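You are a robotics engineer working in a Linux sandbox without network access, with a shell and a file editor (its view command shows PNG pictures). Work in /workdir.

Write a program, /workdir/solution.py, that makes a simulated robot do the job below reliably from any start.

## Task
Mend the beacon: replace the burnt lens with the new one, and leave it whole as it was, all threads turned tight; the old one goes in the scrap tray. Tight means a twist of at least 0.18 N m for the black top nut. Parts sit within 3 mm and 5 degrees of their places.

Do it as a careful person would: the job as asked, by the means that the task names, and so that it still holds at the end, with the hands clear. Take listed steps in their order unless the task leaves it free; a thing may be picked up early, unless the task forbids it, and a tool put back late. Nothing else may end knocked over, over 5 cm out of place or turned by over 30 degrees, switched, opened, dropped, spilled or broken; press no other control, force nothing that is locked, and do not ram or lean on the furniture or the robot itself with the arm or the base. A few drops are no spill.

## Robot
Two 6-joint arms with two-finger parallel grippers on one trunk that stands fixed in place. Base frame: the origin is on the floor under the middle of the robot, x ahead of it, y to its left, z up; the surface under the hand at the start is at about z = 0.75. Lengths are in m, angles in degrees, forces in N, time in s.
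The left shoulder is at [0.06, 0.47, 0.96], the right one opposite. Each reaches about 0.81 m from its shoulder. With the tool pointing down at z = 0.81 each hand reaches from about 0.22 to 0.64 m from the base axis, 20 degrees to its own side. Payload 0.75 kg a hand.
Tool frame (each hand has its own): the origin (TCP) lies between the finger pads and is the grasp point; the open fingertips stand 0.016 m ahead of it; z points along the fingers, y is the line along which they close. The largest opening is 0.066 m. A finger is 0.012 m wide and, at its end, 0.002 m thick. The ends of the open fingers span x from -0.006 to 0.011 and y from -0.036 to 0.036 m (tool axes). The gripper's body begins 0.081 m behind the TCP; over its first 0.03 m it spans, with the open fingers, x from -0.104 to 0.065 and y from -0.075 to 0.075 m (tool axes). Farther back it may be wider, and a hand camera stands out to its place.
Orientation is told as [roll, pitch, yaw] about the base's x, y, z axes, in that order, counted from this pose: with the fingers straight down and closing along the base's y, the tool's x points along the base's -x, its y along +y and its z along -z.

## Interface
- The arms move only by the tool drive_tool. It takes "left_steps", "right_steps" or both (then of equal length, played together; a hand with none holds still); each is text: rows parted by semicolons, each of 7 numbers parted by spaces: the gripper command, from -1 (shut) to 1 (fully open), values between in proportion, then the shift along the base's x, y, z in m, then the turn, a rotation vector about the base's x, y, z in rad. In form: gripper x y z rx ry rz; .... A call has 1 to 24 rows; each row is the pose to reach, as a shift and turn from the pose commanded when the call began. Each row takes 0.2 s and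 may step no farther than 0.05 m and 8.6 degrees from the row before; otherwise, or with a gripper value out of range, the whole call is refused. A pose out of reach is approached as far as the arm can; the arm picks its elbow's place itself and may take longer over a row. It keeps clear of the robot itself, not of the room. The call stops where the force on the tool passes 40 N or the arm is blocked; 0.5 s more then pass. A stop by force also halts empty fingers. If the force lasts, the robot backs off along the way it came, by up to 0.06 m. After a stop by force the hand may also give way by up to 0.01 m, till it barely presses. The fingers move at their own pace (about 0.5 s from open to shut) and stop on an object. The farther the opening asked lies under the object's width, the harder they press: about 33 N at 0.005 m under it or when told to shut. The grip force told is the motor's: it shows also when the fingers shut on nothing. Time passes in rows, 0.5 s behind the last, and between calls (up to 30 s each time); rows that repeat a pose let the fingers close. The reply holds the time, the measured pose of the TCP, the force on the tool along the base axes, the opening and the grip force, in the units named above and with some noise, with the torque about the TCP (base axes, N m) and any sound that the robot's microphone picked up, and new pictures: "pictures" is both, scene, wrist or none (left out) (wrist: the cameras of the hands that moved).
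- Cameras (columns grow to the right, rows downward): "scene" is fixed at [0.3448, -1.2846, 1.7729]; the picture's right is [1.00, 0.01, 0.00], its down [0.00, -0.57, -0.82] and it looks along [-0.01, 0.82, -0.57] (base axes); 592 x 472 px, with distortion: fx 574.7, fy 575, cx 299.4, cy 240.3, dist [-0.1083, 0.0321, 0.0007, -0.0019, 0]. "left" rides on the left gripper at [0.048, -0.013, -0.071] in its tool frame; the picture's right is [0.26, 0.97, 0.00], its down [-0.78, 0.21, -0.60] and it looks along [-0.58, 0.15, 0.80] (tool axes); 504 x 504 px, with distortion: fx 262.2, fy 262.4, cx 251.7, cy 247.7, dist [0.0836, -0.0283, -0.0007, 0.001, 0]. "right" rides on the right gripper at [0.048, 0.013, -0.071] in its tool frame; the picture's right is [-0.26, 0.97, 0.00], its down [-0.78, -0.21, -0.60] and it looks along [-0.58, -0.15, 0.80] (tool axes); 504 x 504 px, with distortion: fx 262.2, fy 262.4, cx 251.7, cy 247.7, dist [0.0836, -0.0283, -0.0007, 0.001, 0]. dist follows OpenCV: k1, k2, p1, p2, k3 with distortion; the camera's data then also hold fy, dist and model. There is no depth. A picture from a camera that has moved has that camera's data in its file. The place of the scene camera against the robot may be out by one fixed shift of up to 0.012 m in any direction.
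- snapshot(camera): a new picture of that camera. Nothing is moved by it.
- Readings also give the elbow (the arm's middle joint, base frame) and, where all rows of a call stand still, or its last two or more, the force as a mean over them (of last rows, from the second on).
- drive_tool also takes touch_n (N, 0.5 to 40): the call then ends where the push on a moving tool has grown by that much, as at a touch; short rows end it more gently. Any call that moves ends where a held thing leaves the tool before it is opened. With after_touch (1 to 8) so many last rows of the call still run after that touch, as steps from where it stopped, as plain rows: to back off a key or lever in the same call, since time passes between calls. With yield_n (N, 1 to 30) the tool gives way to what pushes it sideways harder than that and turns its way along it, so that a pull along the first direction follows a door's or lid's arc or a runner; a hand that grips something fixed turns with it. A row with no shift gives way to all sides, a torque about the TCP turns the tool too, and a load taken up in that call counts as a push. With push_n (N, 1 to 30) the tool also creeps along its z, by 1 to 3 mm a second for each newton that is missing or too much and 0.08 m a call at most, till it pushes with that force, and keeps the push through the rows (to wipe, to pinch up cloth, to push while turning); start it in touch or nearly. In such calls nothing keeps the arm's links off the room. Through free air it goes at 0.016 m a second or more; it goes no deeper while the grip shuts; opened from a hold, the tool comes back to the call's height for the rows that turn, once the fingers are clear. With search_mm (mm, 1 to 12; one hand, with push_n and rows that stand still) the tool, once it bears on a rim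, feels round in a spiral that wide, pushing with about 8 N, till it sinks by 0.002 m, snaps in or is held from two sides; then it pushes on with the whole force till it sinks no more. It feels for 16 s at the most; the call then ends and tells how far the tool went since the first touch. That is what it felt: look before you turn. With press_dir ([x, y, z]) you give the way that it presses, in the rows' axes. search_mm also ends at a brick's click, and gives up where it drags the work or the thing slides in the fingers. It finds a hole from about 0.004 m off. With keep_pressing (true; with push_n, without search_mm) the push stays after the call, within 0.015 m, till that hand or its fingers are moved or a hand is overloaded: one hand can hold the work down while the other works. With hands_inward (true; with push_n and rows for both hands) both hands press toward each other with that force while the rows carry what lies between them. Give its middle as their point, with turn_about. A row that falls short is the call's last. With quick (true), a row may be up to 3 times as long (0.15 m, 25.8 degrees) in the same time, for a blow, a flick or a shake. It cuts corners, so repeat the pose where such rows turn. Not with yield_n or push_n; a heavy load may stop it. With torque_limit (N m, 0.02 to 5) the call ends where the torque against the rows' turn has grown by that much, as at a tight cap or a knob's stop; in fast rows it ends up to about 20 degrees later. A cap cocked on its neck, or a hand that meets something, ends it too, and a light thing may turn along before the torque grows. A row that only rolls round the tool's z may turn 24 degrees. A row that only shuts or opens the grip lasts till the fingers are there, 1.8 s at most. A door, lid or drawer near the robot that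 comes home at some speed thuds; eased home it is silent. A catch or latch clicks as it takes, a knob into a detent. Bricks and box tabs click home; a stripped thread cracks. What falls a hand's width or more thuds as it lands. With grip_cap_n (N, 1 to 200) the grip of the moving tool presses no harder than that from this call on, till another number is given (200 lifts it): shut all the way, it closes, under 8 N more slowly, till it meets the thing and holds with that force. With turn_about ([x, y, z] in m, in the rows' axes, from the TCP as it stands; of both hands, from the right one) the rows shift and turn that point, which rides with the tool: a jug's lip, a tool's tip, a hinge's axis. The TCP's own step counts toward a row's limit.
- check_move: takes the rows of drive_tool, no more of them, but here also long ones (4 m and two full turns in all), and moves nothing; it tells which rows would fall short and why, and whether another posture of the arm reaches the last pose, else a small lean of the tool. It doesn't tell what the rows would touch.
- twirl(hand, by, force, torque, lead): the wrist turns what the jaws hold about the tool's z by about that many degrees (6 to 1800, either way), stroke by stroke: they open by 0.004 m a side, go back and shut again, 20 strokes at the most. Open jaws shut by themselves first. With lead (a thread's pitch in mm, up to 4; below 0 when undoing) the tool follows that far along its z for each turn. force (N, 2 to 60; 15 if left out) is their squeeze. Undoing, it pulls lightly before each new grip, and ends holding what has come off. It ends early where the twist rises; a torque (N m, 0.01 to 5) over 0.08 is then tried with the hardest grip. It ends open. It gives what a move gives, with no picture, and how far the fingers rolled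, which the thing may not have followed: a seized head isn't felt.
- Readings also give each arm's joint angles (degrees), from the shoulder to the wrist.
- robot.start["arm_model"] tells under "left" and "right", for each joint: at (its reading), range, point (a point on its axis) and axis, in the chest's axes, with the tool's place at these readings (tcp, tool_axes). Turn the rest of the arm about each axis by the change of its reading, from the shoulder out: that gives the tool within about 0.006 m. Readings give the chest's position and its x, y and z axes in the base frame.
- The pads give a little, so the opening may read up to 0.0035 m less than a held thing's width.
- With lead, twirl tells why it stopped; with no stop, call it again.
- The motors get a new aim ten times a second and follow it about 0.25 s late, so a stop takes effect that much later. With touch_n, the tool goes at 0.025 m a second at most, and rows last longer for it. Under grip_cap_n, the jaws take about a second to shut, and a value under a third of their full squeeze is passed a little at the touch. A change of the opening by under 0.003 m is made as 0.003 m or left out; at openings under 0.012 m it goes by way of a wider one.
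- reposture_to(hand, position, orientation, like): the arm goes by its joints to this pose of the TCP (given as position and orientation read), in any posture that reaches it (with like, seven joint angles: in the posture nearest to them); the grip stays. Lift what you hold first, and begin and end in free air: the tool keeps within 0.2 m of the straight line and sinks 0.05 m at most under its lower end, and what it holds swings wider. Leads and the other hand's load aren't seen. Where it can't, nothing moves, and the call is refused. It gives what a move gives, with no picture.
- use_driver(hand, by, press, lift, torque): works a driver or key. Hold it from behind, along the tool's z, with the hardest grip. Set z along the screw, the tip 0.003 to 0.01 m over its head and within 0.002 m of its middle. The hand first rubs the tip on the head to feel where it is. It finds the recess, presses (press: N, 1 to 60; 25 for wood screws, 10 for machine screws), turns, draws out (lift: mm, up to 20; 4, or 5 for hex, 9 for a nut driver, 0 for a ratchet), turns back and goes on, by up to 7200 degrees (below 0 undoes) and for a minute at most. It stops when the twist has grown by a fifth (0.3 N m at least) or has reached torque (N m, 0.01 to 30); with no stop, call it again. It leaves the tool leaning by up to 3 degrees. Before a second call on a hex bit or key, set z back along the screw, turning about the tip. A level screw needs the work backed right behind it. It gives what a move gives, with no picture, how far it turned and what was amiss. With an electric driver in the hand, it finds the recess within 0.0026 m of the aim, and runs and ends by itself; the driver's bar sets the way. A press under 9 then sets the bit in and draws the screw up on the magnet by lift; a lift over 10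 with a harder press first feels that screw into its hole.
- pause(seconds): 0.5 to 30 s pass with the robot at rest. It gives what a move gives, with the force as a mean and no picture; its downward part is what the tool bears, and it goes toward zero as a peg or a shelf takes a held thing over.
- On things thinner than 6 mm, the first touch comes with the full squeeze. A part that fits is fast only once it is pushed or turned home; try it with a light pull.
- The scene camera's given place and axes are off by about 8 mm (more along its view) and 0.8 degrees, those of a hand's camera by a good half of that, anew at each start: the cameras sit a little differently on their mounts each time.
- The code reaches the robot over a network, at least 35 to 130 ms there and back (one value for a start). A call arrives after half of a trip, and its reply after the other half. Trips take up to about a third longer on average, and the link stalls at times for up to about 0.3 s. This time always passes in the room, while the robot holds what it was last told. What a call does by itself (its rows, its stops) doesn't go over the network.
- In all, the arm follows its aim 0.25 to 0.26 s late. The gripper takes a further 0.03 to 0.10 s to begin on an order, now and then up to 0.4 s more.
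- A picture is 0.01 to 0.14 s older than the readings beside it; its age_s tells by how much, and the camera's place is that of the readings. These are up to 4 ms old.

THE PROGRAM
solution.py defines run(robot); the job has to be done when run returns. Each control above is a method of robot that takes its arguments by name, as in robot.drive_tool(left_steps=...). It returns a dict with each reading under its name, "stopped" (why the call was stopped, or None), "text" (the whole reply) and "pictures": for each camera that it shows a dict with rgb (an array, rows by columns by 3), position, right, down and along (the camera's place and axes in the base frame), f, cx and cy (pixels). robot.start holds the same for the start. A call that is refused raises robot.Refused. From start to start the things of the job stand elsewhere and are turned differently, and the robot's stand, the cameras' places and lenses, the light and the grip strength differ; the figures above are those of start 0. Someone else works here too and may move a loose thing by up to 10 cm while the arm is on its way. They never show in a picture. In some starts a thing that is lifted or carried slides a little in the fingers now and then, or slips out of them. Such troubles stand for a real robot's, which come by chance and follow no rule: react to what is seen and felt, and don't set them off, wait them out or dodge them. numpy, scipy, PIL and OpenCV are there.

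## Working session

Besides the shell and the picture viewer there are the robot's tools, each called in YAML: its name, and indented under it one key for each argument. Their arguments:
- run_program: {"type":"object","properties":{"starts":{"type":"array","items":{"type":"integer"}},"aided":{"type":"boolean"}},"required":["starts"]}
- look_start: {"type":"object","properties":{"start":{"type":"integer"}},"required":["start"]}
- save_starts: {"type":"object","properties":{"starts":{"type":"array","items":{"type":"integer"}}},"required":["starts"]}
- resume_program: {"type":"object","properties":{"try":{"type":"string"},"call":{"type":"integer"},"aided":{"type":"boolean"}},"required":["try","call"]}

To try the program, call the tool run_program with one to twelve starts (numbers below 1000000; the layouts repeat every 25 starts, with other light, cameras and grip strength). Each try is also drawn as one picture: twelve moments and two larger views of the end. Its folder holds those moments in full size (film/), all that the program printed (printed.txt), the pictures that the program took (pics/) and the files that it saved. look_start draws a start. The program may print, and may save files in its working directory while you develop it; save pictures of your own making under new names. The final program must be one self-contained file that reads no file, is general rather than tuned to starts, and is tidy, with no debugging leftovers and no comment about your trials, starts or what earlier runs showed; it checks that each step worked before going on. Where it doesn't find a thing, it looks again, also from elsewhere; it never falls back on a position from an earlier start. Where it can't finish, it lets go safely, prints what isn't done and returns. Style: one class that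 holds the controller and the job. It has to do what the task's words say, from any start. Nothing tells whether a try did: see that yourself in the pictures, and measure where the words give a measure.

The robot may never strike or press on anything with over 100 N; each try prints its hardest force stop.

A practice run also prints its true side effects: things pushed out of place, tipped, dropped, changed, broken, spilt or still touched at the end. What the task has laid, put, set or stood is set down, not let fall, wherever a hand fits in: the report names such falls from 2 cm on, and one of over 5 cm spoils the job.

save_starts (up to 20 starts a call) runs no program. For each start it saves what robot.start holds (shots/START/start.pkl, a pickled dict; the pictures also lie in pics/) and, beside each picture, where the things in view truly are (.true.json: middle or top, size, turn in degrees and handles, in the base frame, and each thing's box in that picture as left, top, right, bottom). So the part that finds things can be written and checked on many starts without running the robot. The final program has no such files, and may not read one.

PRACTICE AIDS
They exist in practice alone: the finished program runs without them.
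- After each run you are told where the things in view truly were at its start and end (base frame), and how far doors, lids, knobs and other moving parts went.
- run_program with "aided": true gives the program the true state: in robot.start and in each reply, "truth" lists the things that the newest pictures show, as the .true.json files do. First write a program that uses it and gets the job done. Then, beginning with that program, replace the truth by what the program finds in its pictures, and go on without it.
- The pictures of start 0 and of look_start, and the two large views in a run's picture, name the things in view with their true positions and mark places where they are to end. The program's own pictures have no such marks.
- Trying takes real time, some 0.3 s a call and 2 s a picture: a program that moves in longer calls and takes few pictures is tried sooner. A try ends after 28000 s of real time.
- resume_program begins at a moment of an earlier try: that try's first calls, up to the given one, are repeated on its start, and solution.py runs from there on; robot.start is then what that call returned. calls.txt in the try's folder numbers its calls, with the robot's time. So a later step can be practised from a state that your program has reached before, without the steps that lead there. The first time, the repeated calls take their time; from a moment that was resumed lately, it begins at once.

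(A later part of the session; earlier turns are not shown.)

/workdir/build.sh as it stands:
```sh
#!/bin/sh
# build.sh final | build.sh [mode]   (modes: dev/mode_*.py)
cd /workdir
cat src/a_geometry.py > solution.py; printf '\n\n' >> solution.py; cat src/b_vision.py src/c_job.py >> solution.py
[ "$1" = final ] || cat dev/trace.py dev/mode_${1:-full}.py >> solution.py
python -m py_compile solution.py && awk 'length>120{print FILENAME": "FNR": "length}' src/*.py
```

run_program:
  starts: [263,3,12,16,20]
  aided: true

```text
start 263: the program ran to its end; ended at 3485 s after 1284 calls; force stops 0; side effects: none; picture: runs/036_start263/film.png
truly, at the start (base frame, m): beacon base middle [0.307, 0.008, 0.833], turned -58.0 degrees; green lens middle [0.307, 0.008, 0.802], turned -58.0 degrees; new lens middle [0.304, 0.188, 0.766], turned -84.0 degrees; red lens middle [0.307, 0.008, 0.866], turned -58.0 degrees; white sounder middle [0.307, 0.008, 0.894], turned -58.0 degrees; black top nut middle [0.307, 0.008, 0.917], turned -58.0 degrees; burnt lens middle [0.307, 0.008, 0.834], turned -58.0 degrees; col scrap top [0.342, -0.147, 0.754], turned -91.0 degrees; case screw middle [0.522, 0.223, 0.768], turned 10.0 degrees; scrap tray middle [0.342, -0.147, 0.764], turned -91.0 degrees; steel parts dish middle [0.54, 0.235, 0.771], turned -90.0 degrees; case screw middle [0.56, 0.217, 0.768], turned 125.0 degrees; patch lead middle [0.552, 0.059, 0.753]; case screw middle [0.55, 0.255, 0.768], turned -70.0 degrees; left patch plug middle [0.618, 0.06, 0.757], turned -90.0 degrees; hard drive middle [0.542, -0.135, 0.76], turned -88.0 degrees
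truly, at the end (base frame, m): beacon base middle [0.305, 0.008, 0.833], turned -60.0 degrees; green lens middle [0.306, 0.009, 0.802], turned -52.0 degrees; new lens middle [0.305, 0.008, 0.834], turned -108.0 degrees; red lens middle [0.305, 0.008, 0.866], turned 152.0 degrees; white sounder middle [0.306, 0.007, 0.894], turned -71.0 degrees; black top nut middle [0.305, 0.008, 0.917], turned 46.0 degrees; burnt lens middle [0.343, -0.149, 0.77], turned -4.0 degrees; col scrap top [0.342, -0.147, 0.754], turned -91.0 degrees; scrap tray middle [0.342, -0.147, 0.764], turned -91.0 degrees
truly, parts that move: label print button slides from 0 (shut) to 2 (open) mm: -0 at the start, -0 to -0 on the way, -0 at the end; dock clone button slides from 0 (shut) to 2 (open) mm: -0 at the start, -0 to -0 on the way, -0 at the end; cable test button slides from 0 (shut) to 2 (open) mm: -0 at the start, -0 to -0 on the way, -0 at the end; cable tester power switch slides from 0 (shut) to 12 (open) mm: 0 at the start, 0 to 0 on the way, 0 at the end; label printer lid turns from 0 (shut) to 100 (open) degrees: -0 at the start, -0 to -0 on the way, -0 at the end; dock test button slides from 0 (shut) to 2 (open) mm: -0 at the start, -0 to -0 on the way, -0 at the end; desk lamp switch slides from 0 (shut) to 2 (open) mm: -0 at the start, -0 to -0 on the way, -0 at the end; dock erase button slides from 0 (shut) to 2 (open) mm: -0 at the start, -0 to -0 on the way, -0 at the end
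Trouble: the fingers missed the nut.
Trouble: there is no clear way for the hand.
Trouble: there is no clear way for the hand.
Trouble: the nut isn't to be seen.
Trouble: there is no clear way for the hand.
Trouble: there is no clear way for the hand.
Trouble: the nut isn't to be seen.
Trouble: there is no clear way for the hand.
The beacon is mended.

start 3: the program ran to its end; ended at 3040 s after 949 calls; force stops 0; side effects: none; picture: runs/036_start3/film.png
truly, at the start (base frame, m): beacon base middle [0.36, 0.066, 0.833], turned -85.0 degrees; green lens middle [0.36, 0.066, 0.802], turned -85.0 degrees; new lens middle [0.343, 0.194, 0.766], turned -68.0 degrees; red lens middle [0.36, 0.066, 0.866], turned -85.0 degrees; white sounder middle [0.36, 0.066, 0.894], turned -85.0 degrees; black top nut middle [0.36, 0.066, 0.917], turned -85.0 degrees; burnt lens middle [0.36, 0.066, 0.834], turned -85.0 degrees; col scrap top [0.405, -0.218, 0.754], turned -129.0 degrees; scrap tray middle [0.405, -0.218, 0.764], turned -129.0 degrees; case screw middle [0.572, 0.223, 0.768], turned 10.0 degrees; steel parts dish middle [0.59, 0.235, 0.771], turned -90.0 degrees; case screw middle [0.6, 0.255, 0.768], turned -70.0 degrees; case screw middle [0.61, 0.217, 0.768], turned 125.0 degrees; hard drive middle [0.592, -0.135, 0.76], turned -88.0 degrees; patch lead middle [0.602, 0.059, 0.753]; hard drive middle [0.593, -0.266, 0.76], turned -91.0 degrees
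truly, at the end (base frame, m): beacon base middle [0.36, 0.066, 0.833], turned -85.0 degrees; green lens middle [0.36, 0.066, 0.802], turned -85.0 degrees; new lens middle [0.343, 0.194, 0.766], turned -68.0 degrees; red lens middle [0.36, 0.066, 0.866], turned -85.0 degrees; white sounder middle [0.36, 0.066, 0.894], turned -85.0 degrees; black top nut middle [0.368, 0.051, 0.917], turned -165.0 degrees; burnt lens middle [0.36, 0.066, 0.834], turned -85.0 degrees; col scrap top [0.405, -0.218, 0.754], turned -129.0 degrees; scrap tray middle [0.405, -0.218, 0.764], turned -129.0 degrees
truly, parts that move: dock clone button slides from 0 (shut) to 2 (open) mm: -0 at the start, -0 to -0 on the way, -0 at the end; dock test button slides from 0 (shut) to 2 (open) mm: -0 at the start, -0 to -0 on the way, -0 at the end; label print button slides from 0 (shut) to 2 (open) mm: -0 at the start, -0 to -0 on the way, -0 at the end; cable test button slides from 0 (shut) to 2 (open) mm: -0 at the start, -0 to -0 on the way, -0 at the end; label printer lid turns from 0 (shut) to 100 (open) degrees: -0 at the start, -0 to -0 on the way, -0 at the end; cable tester power switch slides from 0 (shut) to 12 (open) mm: 0 at the start, 0 to 0 on the way, 0 at the end; dock erase button slides from 0 (shut) to 2 (open) mm: -0 at the start, -0 to -0 on the way, -0 at the end; desk lamp switch slides from 0 (shut) to 2 (open) mm: -0 at the start, -0 to -0 on the way, -0 at the end
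Trouble: the fingers missed the nut.
Trouble: the nut isn't to be seen.
Trouble: the nut isn't to be seen.
Trouble: the nut isn't to be seen.
Trouble: the nut isn't to be seen.
Trouble: the nut isn't to be seen.
Trouble: the nut isn't to be seen.
Not done: the burnt lens isn't in the scrap tray; the new lens isn't in; the beacon isn't whole; the nut isn't drawn tight; the work isn't checked.

start 12: the program ran to its end; ended at 1670 s after 804 calls; force stops 0; side effects: none; picture: runs/036_start12/film.png
truly, at the start (base frame, m): beacon base middle [0.39, 0.182, 0.863], turned -83.0 degrees; green lens middle [0.39, 0.182, 0.832], turned -83.0 degrees; new lens middle [0.388, 0.175, 0.766], turned -102.0 degrees; red lens middle [0.39, 0.182, 0.896], turned -83.0 degrees; white sounder middle [0.39, 0.182, 0.924], turned -83.0 degrees; black top nut middle [0.39, 0.182, 0.947], turned -83.0 degrees; burnt lens middle [0.39, 0.182, 0.864], turned -83.0 degrees; col scrap top [0.348, -0.009, 0.754], turned 100.0 degrees; scrap tray middle [0.348, -0.009, 0.764], turned 100.0 degrees; case screw middle [0.522, 0.273, 0.768], turned 10.0 degrees; steel parts dish middle [0.54, 0.285, 0.771], turned -90.0 degrees; hard drive middle [0.542, -0.085, 0.76], turned -88.0 degrees; case screw middle [0.55, 0.305, 0.768], turned -70.0 degrees; case screw middle [0.56, 0.267, 0.768], turned 125.0 degrees; patch lead middle [0.552, 0.109, 0.753]; right patch plug middle [0.618, 0.01, 0.757], turned -90.0 degrees
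truly, at the end (base frame, m): beacon base middle [0.393, 0.187, 0.833], turned -84.0 degrees; green lens middle [0.393, 0.188, 0.802], turned -84.0 degrees; new lens middle [0.393, 0.187, 0.834], turned -60.0 degrees; red lens middle [0.393, 0.187, 0.866], turned -60.0 degrees; white sounder middle [0.393, 0.187, 0.894], turned 6.0 degrees; black top nut middle [0.393, 0.187, 0.917], turned 24.0 degrees; burnt lens middle [0.352, -0.007, 0.77], turned -37.0 degrees; col scrap top [0.348, -0.009, 0.754], turned 100.0 degrees; case screw middle [0.522, 0.273, 0.768], turned 10.0 degrees; cross screwdriver middle [0.485, -0.505, 0.765], turned -86.0 degrees
truly, parts that move: label print button slides from 0 (shut) to 2 (open) mm: -0 at the start, -0 to -0 on the way, -0 at the end; cable test button slides from 0 (shut) to 2 (open) mm: -0 at the start, -0 to -0 on the way, -0 at the end; cable tester power switch slides from 0 (shut) to 12 (open) mm: 0 at the start, 0 to 0 on the way, 0 at the end; dock clone button slides from 0 (shut) to 2 (open) mm: -0 at the start, -0 to -0 on the way, -0 at the end; label printer lid turns from 0 (shut) to 100 (open) degrees: -0 at the start, -0 to -0 on the way, -0 at the end; desk lamp switch slides from 0 (shut) to 2 (open) mm: -0 at the start, -0 to -0 on the way, -0 at the end; dock test button slides from 0 (shut) to 2 (open) mm: -0 at the start, -0 to -0 on the way, -0 at the end; dock erase button slides from 0 (shut) to 2 (open) mm: -0 at the start, -0 to -0 on the way, -0 at the end
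Trouble: the fingers missed the nut.
Trouble: the fingers missed the nut.
Trouble: the nut isn't to be seen.
The beacon is mended.

start 16: the program ran to its end; ended at 2986 s after 935 calls; force stops 0; side effects: none; picture: runs/036_start16/film.png
truly, at the start (base frame, m): beacon base middle [0.439, -0.078, 0.833], turned -80.0 degrees; green lens middle [0.439, -0.078, 0.802], turned -80.0 degrees; new lens middle [0.44, 0.02, 0.766], turned -91.0 degrees; red lens middle [0.439, -0.078, 0.866], turned -80.0 degrees; white sounder middle [0.439, -0.078, 0.894], turned -80.0 degrees; black top nut middle [0.439, -0.078, 0.917], turned -80.0 degrees; burnt lens middle [0.439, -0.078, 0.834], turned -80.0 degrees; col scrap top [0.454, -0.249, 0.754], turned -104.0 degrees; scrap tray middle [0.454, -0.249, 0.764], turned -104.0 degrees; hard drive middle [0.642, -0.185, 0.76], turned -88.0 degrees; hard drive middle [0.643, -0.316, 0.76], turned -91.0 degrees; steel parts dish middle [0.64, 0.185, 0.771], turned -90.0 degrees; patch lead middle [0.652, 0.009, 0.753]
truly, at the end (base frame, m): beacon base middle [0.436, -0.077, 0.833], turned -76.0 degrees; green lens middle [0.436, -0.077, 0.802], turned -76.0 degrees; new lens middle [0.44, 0.02, 0.766], turned -91.0 degrees; red lens middle [0.436, -0.077, 0.866], turned -76.0 degrees; white sounder middle [0.436, -0.077, 0.894], turned -76.0 degrees; black top nut middle [0.452, -0.064, 0.917], turned -167.0 degrees; burnt lens middle [0.436, -0.077, 0.834], turned -76.0 degrees; col scrap top [0.454, -0.249, 0.754], turned -104.0 degrees; scrap tray middle [0.454, -0.249, 0.764], turned -104.0 degrees
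truly, parts that move: cable test button slides from 0 (shut) to 2 (open) mm: -0 at the start, -0 to -0 on the way, -0 at the end; dock clone button slides from 0 (shut) to 2 (open) mm: -0 at the start, -0 to -0 on the way, -0 at the end; cable tester power switch slides from 0 (shut) to 12 (open) mm: 0 at the start, 0 to 0 on the way, 0 at the end; label print button slides from 0 (shut) to 2 (open) mm: -0 at the start, -0 to -0 on the way, -0 at the end; dock test button slides from 0 (shut) to 2 (open) mm: -0 at the start, -0 to -0 on the way, -0 at the end; label printer lid turns from 0 (shut) to 100 (open) degrees: -0 at the start, -0 to -0 on the way, -0 at the end; desk lamp switch slides from 0 (shut) to 2 (open) mm: -0 at the start, -0 to -0 on the way, -0 at the end; dock erase button slides from 0 (shut) to 2 (open) mm: -0 at the start, -0 to -0 on the way, -0 at the end
Trouble: the fingers missed the nut.
Trouble: the nut isn't to be seen.
Trouble: the nut isn't to be seen.
Trouble: the nut isn't to be seen.
Trouble: the nut isn't to be seen.
Trouble: the nut isn't to be seen.
Trouble: the nut isn't to be seen.
Not done: the burnt lens isn't in the scrap tray; the new lens isn't in; the beacon isn't whole; the nut isn't drawn tight; the work isn't checked.

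start 20: the program ran to its end; ended at 688 s after 371 calls; force stops 0; side effects: none; picture: runs/036_start20/film.png
truly, at the start (base frame, m): beacon base middle [0.355, 0.028, 0.833], turned -97.0 degrees; green lens middle [0.355, 0.028, 0.802], turned -97.0 degrees; new lens middle [0.366, 0.124, 0.766], turned -82.0 degrees; red lens middle [0.355, 0.028, 0.866], turned -97.0 degrees; white sounder middle [0.355, 0.028, 0.894], turned -97.0 degrees; black top nut middle [0.355, 0.028, 0.917], turned -97.0 degrees; burnt lens middle [0.355, 0.028, 0.834], turned -97.0 degrees; col scrap top [0.282, -0.232, 0.754], turned -95.0 degrees; case screw middle [0.472, 0.173, 0.768], turned 10.0 degrees; steel parts dish middle [0.49, 0.185, 0.771], turned -90.0 degrees; case screw middle [0.51, 0.167, 0.768], turned 125.0 degrees; case screw middle [0.5, 0.205, 0.768], turned -70.0 degrees; patch lead middle [0.502, 0.009, 0.753]; scrap tray middle [0.282, -0.232, 0.764], turned -95.0 degrees; left patch plug middle [0.568, 0.01, 0.757], turned -90.0 degrees; paper ball middle [0.588, 0.262, 0.768]
truly, at the end (base frame, m): beacon base middle [0.357, 0.029, 0.833], turned -96.0 degrees; green lens middle [0.356, 0.029, 0.802], turned -96.0 degrees; new lens middle [0.357, 0.03, 0.834], turned 143.0 degrees; red lens middle [0.357, 0.029, 0.866], turned -96.0 degrees; white sounder middle [0.357, 0.029, 0.894], turned -165.0 degrees; black top nut middle [0.303, -0.046, 0.763], turned 95.0 degrees; burnt lens middle [0.285, -0.231, 0.77], turned -141.0 degrees; col scrap top [0.282, -0.236, 0.754], turned -97.0 degrees; scrap tray middle [0.282, -0.236, 0.764], turned -97.0 degrees; hard drive middle [0.493, -0.316, 0.76], turned -91.0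 degrees; case screw middle [0.472, 0.173, 0.768], turned 10.0 degrees; hard drive middle [0.492, -0.445, 0.76], turned -89.0 degrees; case screw middle [0.5, 0.205, 0.768], turned -70.0 degrees; steel parts dish middle [0.49, 0.185, 0.771], turned -90.0 degrees; hard drive middle [0.492, -0.185, 0.76], turned -88.0 degrees
truly, parts that move: label print button slides from 0 (shut) to 2 (open) mm: -0 at the start, -0 to -0 on the way, -0 at the end; cable test button slides from 0 (shut) to 2 (open) mm: -0 at the start, -0 to -0 on the way, -0 at the end
Trouble: the fingers missed the nut.
Trouble: no grip serves to move the nut.
Trouble: no grip serves to move the nut.
Trouble: no grip serves to move the nut.
Trouble: no grip serves to move the nut.
Trouble: no grip serves to move the nut.
Trouble: no grip serves to move the nut.
Not done: the beacon isn't whole; the nut isn't drawn tight; the work isn't checked.
```

```bash
cd /workdir; for s in 20 12 263; do echo == $s; grep -n "TEST\|study_nut ends -> \[\|pick(.*nut\|!!! \(shift\|pick\|set_down\|thread\|find\)\|set_down(\|thread(" runs/036_start$s/dev.txt | cut -c1-250 | head -32; done
```

```text
== 20
130: 121   216   TEST: dropping the nut
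133: 126   223   pick(left, nut, [351  37 912] h-0 l0, [351  37 937] h-68 l0)
146: 138   246    !!! pick RuntimeError('the fingers missed the nut') 
167: 152   277   study_nut ends -> [310 -43 764] h180 l90 axis [-100.0    0.0    0.0] true {'name': 'black top nut', 'centre': [0.303, -0.046, 0.763], 'size': [0.028, 0.028, 0.022], 'yaw': 95.0, 'tilt': 90, 'foot_top_z': [0.746, 0.78]}
183: 165   307   set_down(left, [], [], 0)
205: 190   344   set_down(left, [], [], 0)
228: 212   382   set_down(right, [], [], 2)
248: 237   425   thread(left)
279: 276   478   thread(left)
308: 301   514   thread(left)
331: 318   538   !!! shift RuntimeError('no grip serves to move the nut') 
340: 328   562   study_nut ends -> [310 -41 764] h-170 l90 axis [-98.5 -17.4   0.0] true {'name': 'black top nut', 'centre': [0.303, -0.046, 0.763], 'size': [0.028, 0.028, 0.022], 'yaw': 95.0, 'tilt': 90, 'foot_top_z': [0.746, 0.78]}
343: 328   562   !!! shift RuntimeError('no grip serves to move the nut') 
351: 337   589   study_nut ends -> [309 -41 764] h-170 l90 axis [-98.5 -17.4   0.0] true {'name': 'black top nut', 'centre': [0.303, -0.046, 0.763], 'size': [0.028, 0.028, 0.022], 'yaw': 95.0, 'tilt': 90, 'foot_top_z': [0.746, 0.78]}
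354: 337   589   !!! shift RuntimeError('no grip serves to move the nut') 
362: 347   616   study_nut ends -> [311 -40 764] h-170 l90 axis [-98.5 -17.4   0.0] true {'name': 'black top nut', 'centre': [0.303, -0.046, 0.763], 'size': [0.028, 0.028, 0.022], 'yaw': 95.0, 'tilt': 90, 'foot_top_z': [0.746, 0.78]}
365: 347   616   !!! shift RuntimeError('no grip serves to move the nut') 
373: 357   643   study_nut ends -> [309 -41 764] h-170 l90 axis [-98.5 -17.4   0.0] true {'name': 'black top nut', 'centre': [0.303, -0.046, 0.763], 'size': [0.028, 0.028, 0.022], 'yaw': 95.0, 'tilt': 90, 'foot_top_z': [0.746, 0.78]}
376: 357   643   !!! shift RuntimeError('no grip serves to move the nut') 
384: 367   673   study_nut ends -> [310 -41 764] h-170 l90 axis [-98.5 -17.4   0.0] true {'name': 'black top nut', 'centre': [0.303, -0.046, 0.763], 'size': [0.028, 0.028, 0.022], 'yaw': 95.0, 'tilt': 90, 'foot_top_z': [0.746, 0.78]}
387: 367   673   !!! shift RuntimeError('no grip serves to move the nut') 
== 12
114:  94   223   set_down(left, [], [], 0)
229: 216   424   TEST: dropping the nut
232: 221   431   pick(left, nut, [389 183 912] h-0 l0, [389 183 937] h-45 l0)
242: 235   456    !!! pick RuntimeError('the fingers missed the nut') 
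275: 253   496   pick(left, nut, [391 183 912] h-0 l0, [391 183 937] h22 l0)
288: 263   519    !!! pick RuntimeError('the fingers missed the nut') 
390: 384   928   !!! find RuntimeError("the nut isn't to be seen") 
432: 428  1076   study_nut ends -> [506  -5 773] h-0 l0 axis [   0.0    0.0 -100.0] true {'name': 'black top nut', 'centre': [0.509, -0.004, 0.761], 'size': [0.028, 0.028, 0.022], 'yaw': 62.0, 'tilt': 180, 'foot_top_z': [0.75, 0.772]}
448: 440  1105   set_down(left, [], [], 0)
470: 465  1145   set_down(left, [], [], 0)
492: 487  1179   set_down(left, [], [], 2)
511: 514  1218   thread(left)
540: 537  1254   thread(left)
569: 565  1294   thread(left)
605: 600  1334   pick(left, nut, [506  -5 773] h-0 l0, [506   1 769] h90 l40)
614: 612  1356   set_down(left, [], [], 0)
629: 629  1388   pick(left, nut, [302 305 766] h-0 l90, [286 305 775] h-0 l0)
638: 641  1414   set_down(left, [], [], 0)
648: 652  1435   pick(left, nut, [489  14 762] h90 l90, [489  36 769] h90 l40)
657: 667  1461   set_down(left, [], [], 0)
669: 680  1479   pick(left, nut, [471  90 749] h90 l0, [471  90 774] h-22 l0)
678: 690  1495   thread(left)
== 263
121: 109   207   TEST: dropping the nut
124: 114   214   pick(left, nut, [308   3 912] h-0 l0, [308   3 937] h-68 l0)
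136: 125   236    !!! pick RuntimeError('the fingers missed the nut') 
386: 438  1272   !!! find RuntimeError("the nut isn't to be seen") 
647: 766  2400   !!! find RuntimeError("the nut isn't to be seen") 
768: 912  2881   study_nut ends -> [410  21 772] h-0 l0 axis [   0.0    0.0 -100.0] true {'name': 'black top nut', 'centre': [0.41, 0.026, 0.761], 'size': [0.028, 0.028, 0.022], 'yaw': 122.0, 'tilt': 180, 'foot_top_z': [0.75, 0.772]}
783: 924  2907   set_down(left, [], [], 0)
805: 945  2941   set_down(left, [], [], 0)
828: 967  2982   set_down(right, [], [], 2)
848: 992  3019   thread(left)
882:1026  3070   thread(left)
911:1051  3110   thread(left)
931:1070  3136   pick(left, nut, [410  21 772] h-0 l0, [412  26 768] h68 l40)
940:1083  3160   set_down(left, [], [], 0)
949:1093  3178   pick(right, nut, [492   3 762] h-90 l90, [492 -16 771] h-90 l20)
959:1110  3211   set_down(right, [], [], 0)
969:1122  3234   pick(right, nut, [ 350 -440  762] h90 l90, [ 350 -418  769] h90 l40)
978:1134  3250   set_down(right, [], [], 0)
989:1145  3267   pick(right, nut, [ 294 -372  750] h-158 l0, [ 297 -372  775] h-0 l15)
998:1156  3288   thread(right)
```

View /workdir/runs/036_start20/film.png

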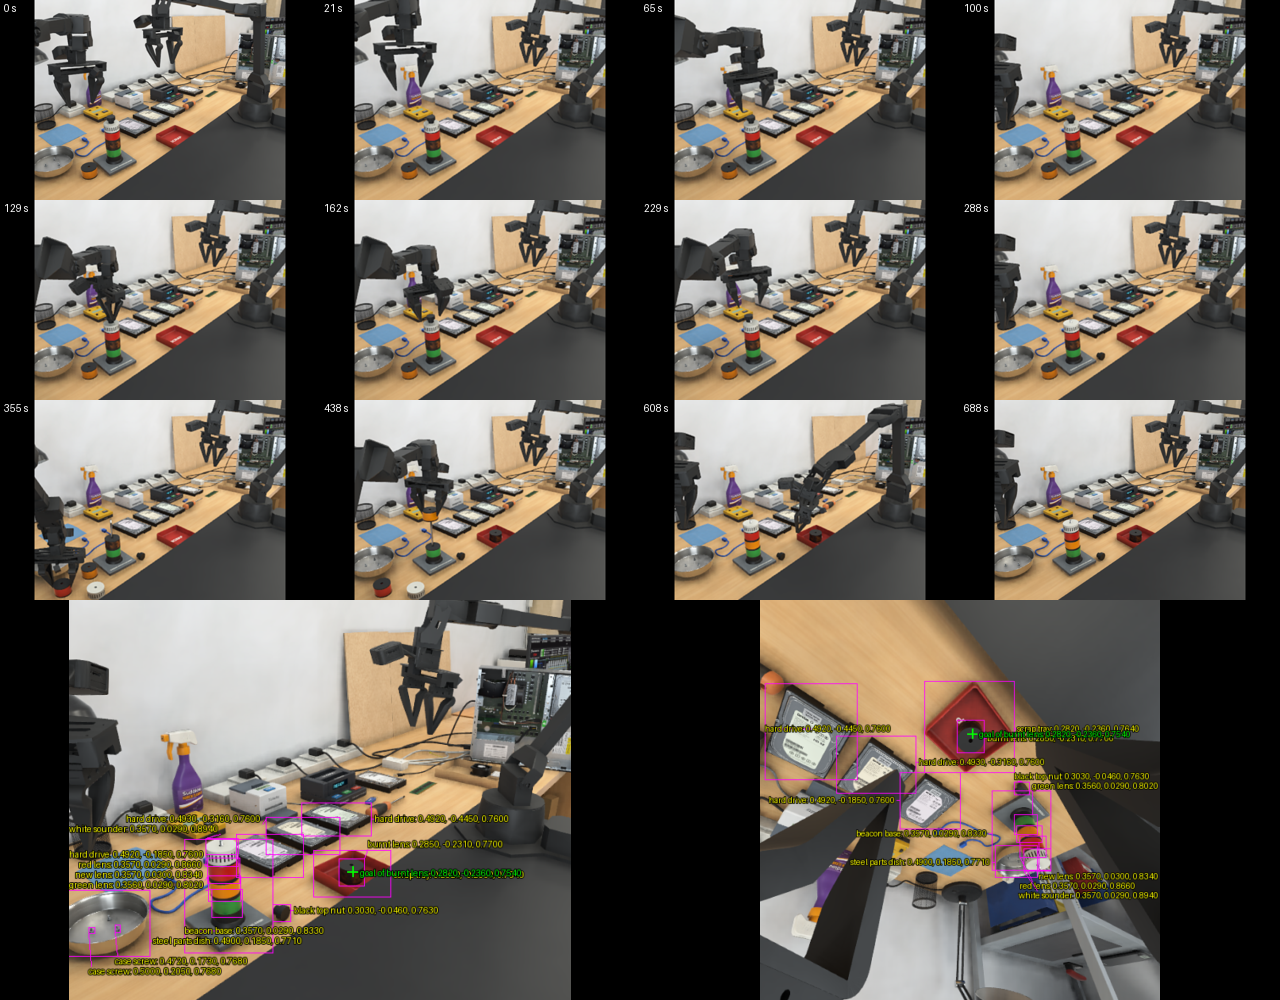

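```bash
cd /workdir && ./build.sh final && cp solution.py dev/final_037.py && rm -rf dev/src_037 && cp -r src dev/src_037 && grep -n "open(\|truth\|pickle\|log(" solution.py; tail -8 solution.py; python -m pyflakes solution.py 2>&1 | head
```

```text
170:    r, g, b = np.moveaxis(np.log((image + 6) / (wood + 6)), -1, 0)
751:    def open(self, arm):
1271:        self.open(arm)
1402:            self.open(arm)
1515:                self.open(arm)

HAND_SPHERES = hand_spheres()
SLIDES = grid(np.arange(-0.015, 0.0151, 0.001), [-0.001, 0, 0.001], np.arange(-0.015, 0.0301, 0.001))
PROBES = np.vstack([[0, 0, 0], 0.0014 * ring(5)[[0, 2, 4, 1, 3]], 0.0026 * ring(7)])


def run(robot):
    BeaconRepair(robot).run()
python3.13: No module named pyflakes
```

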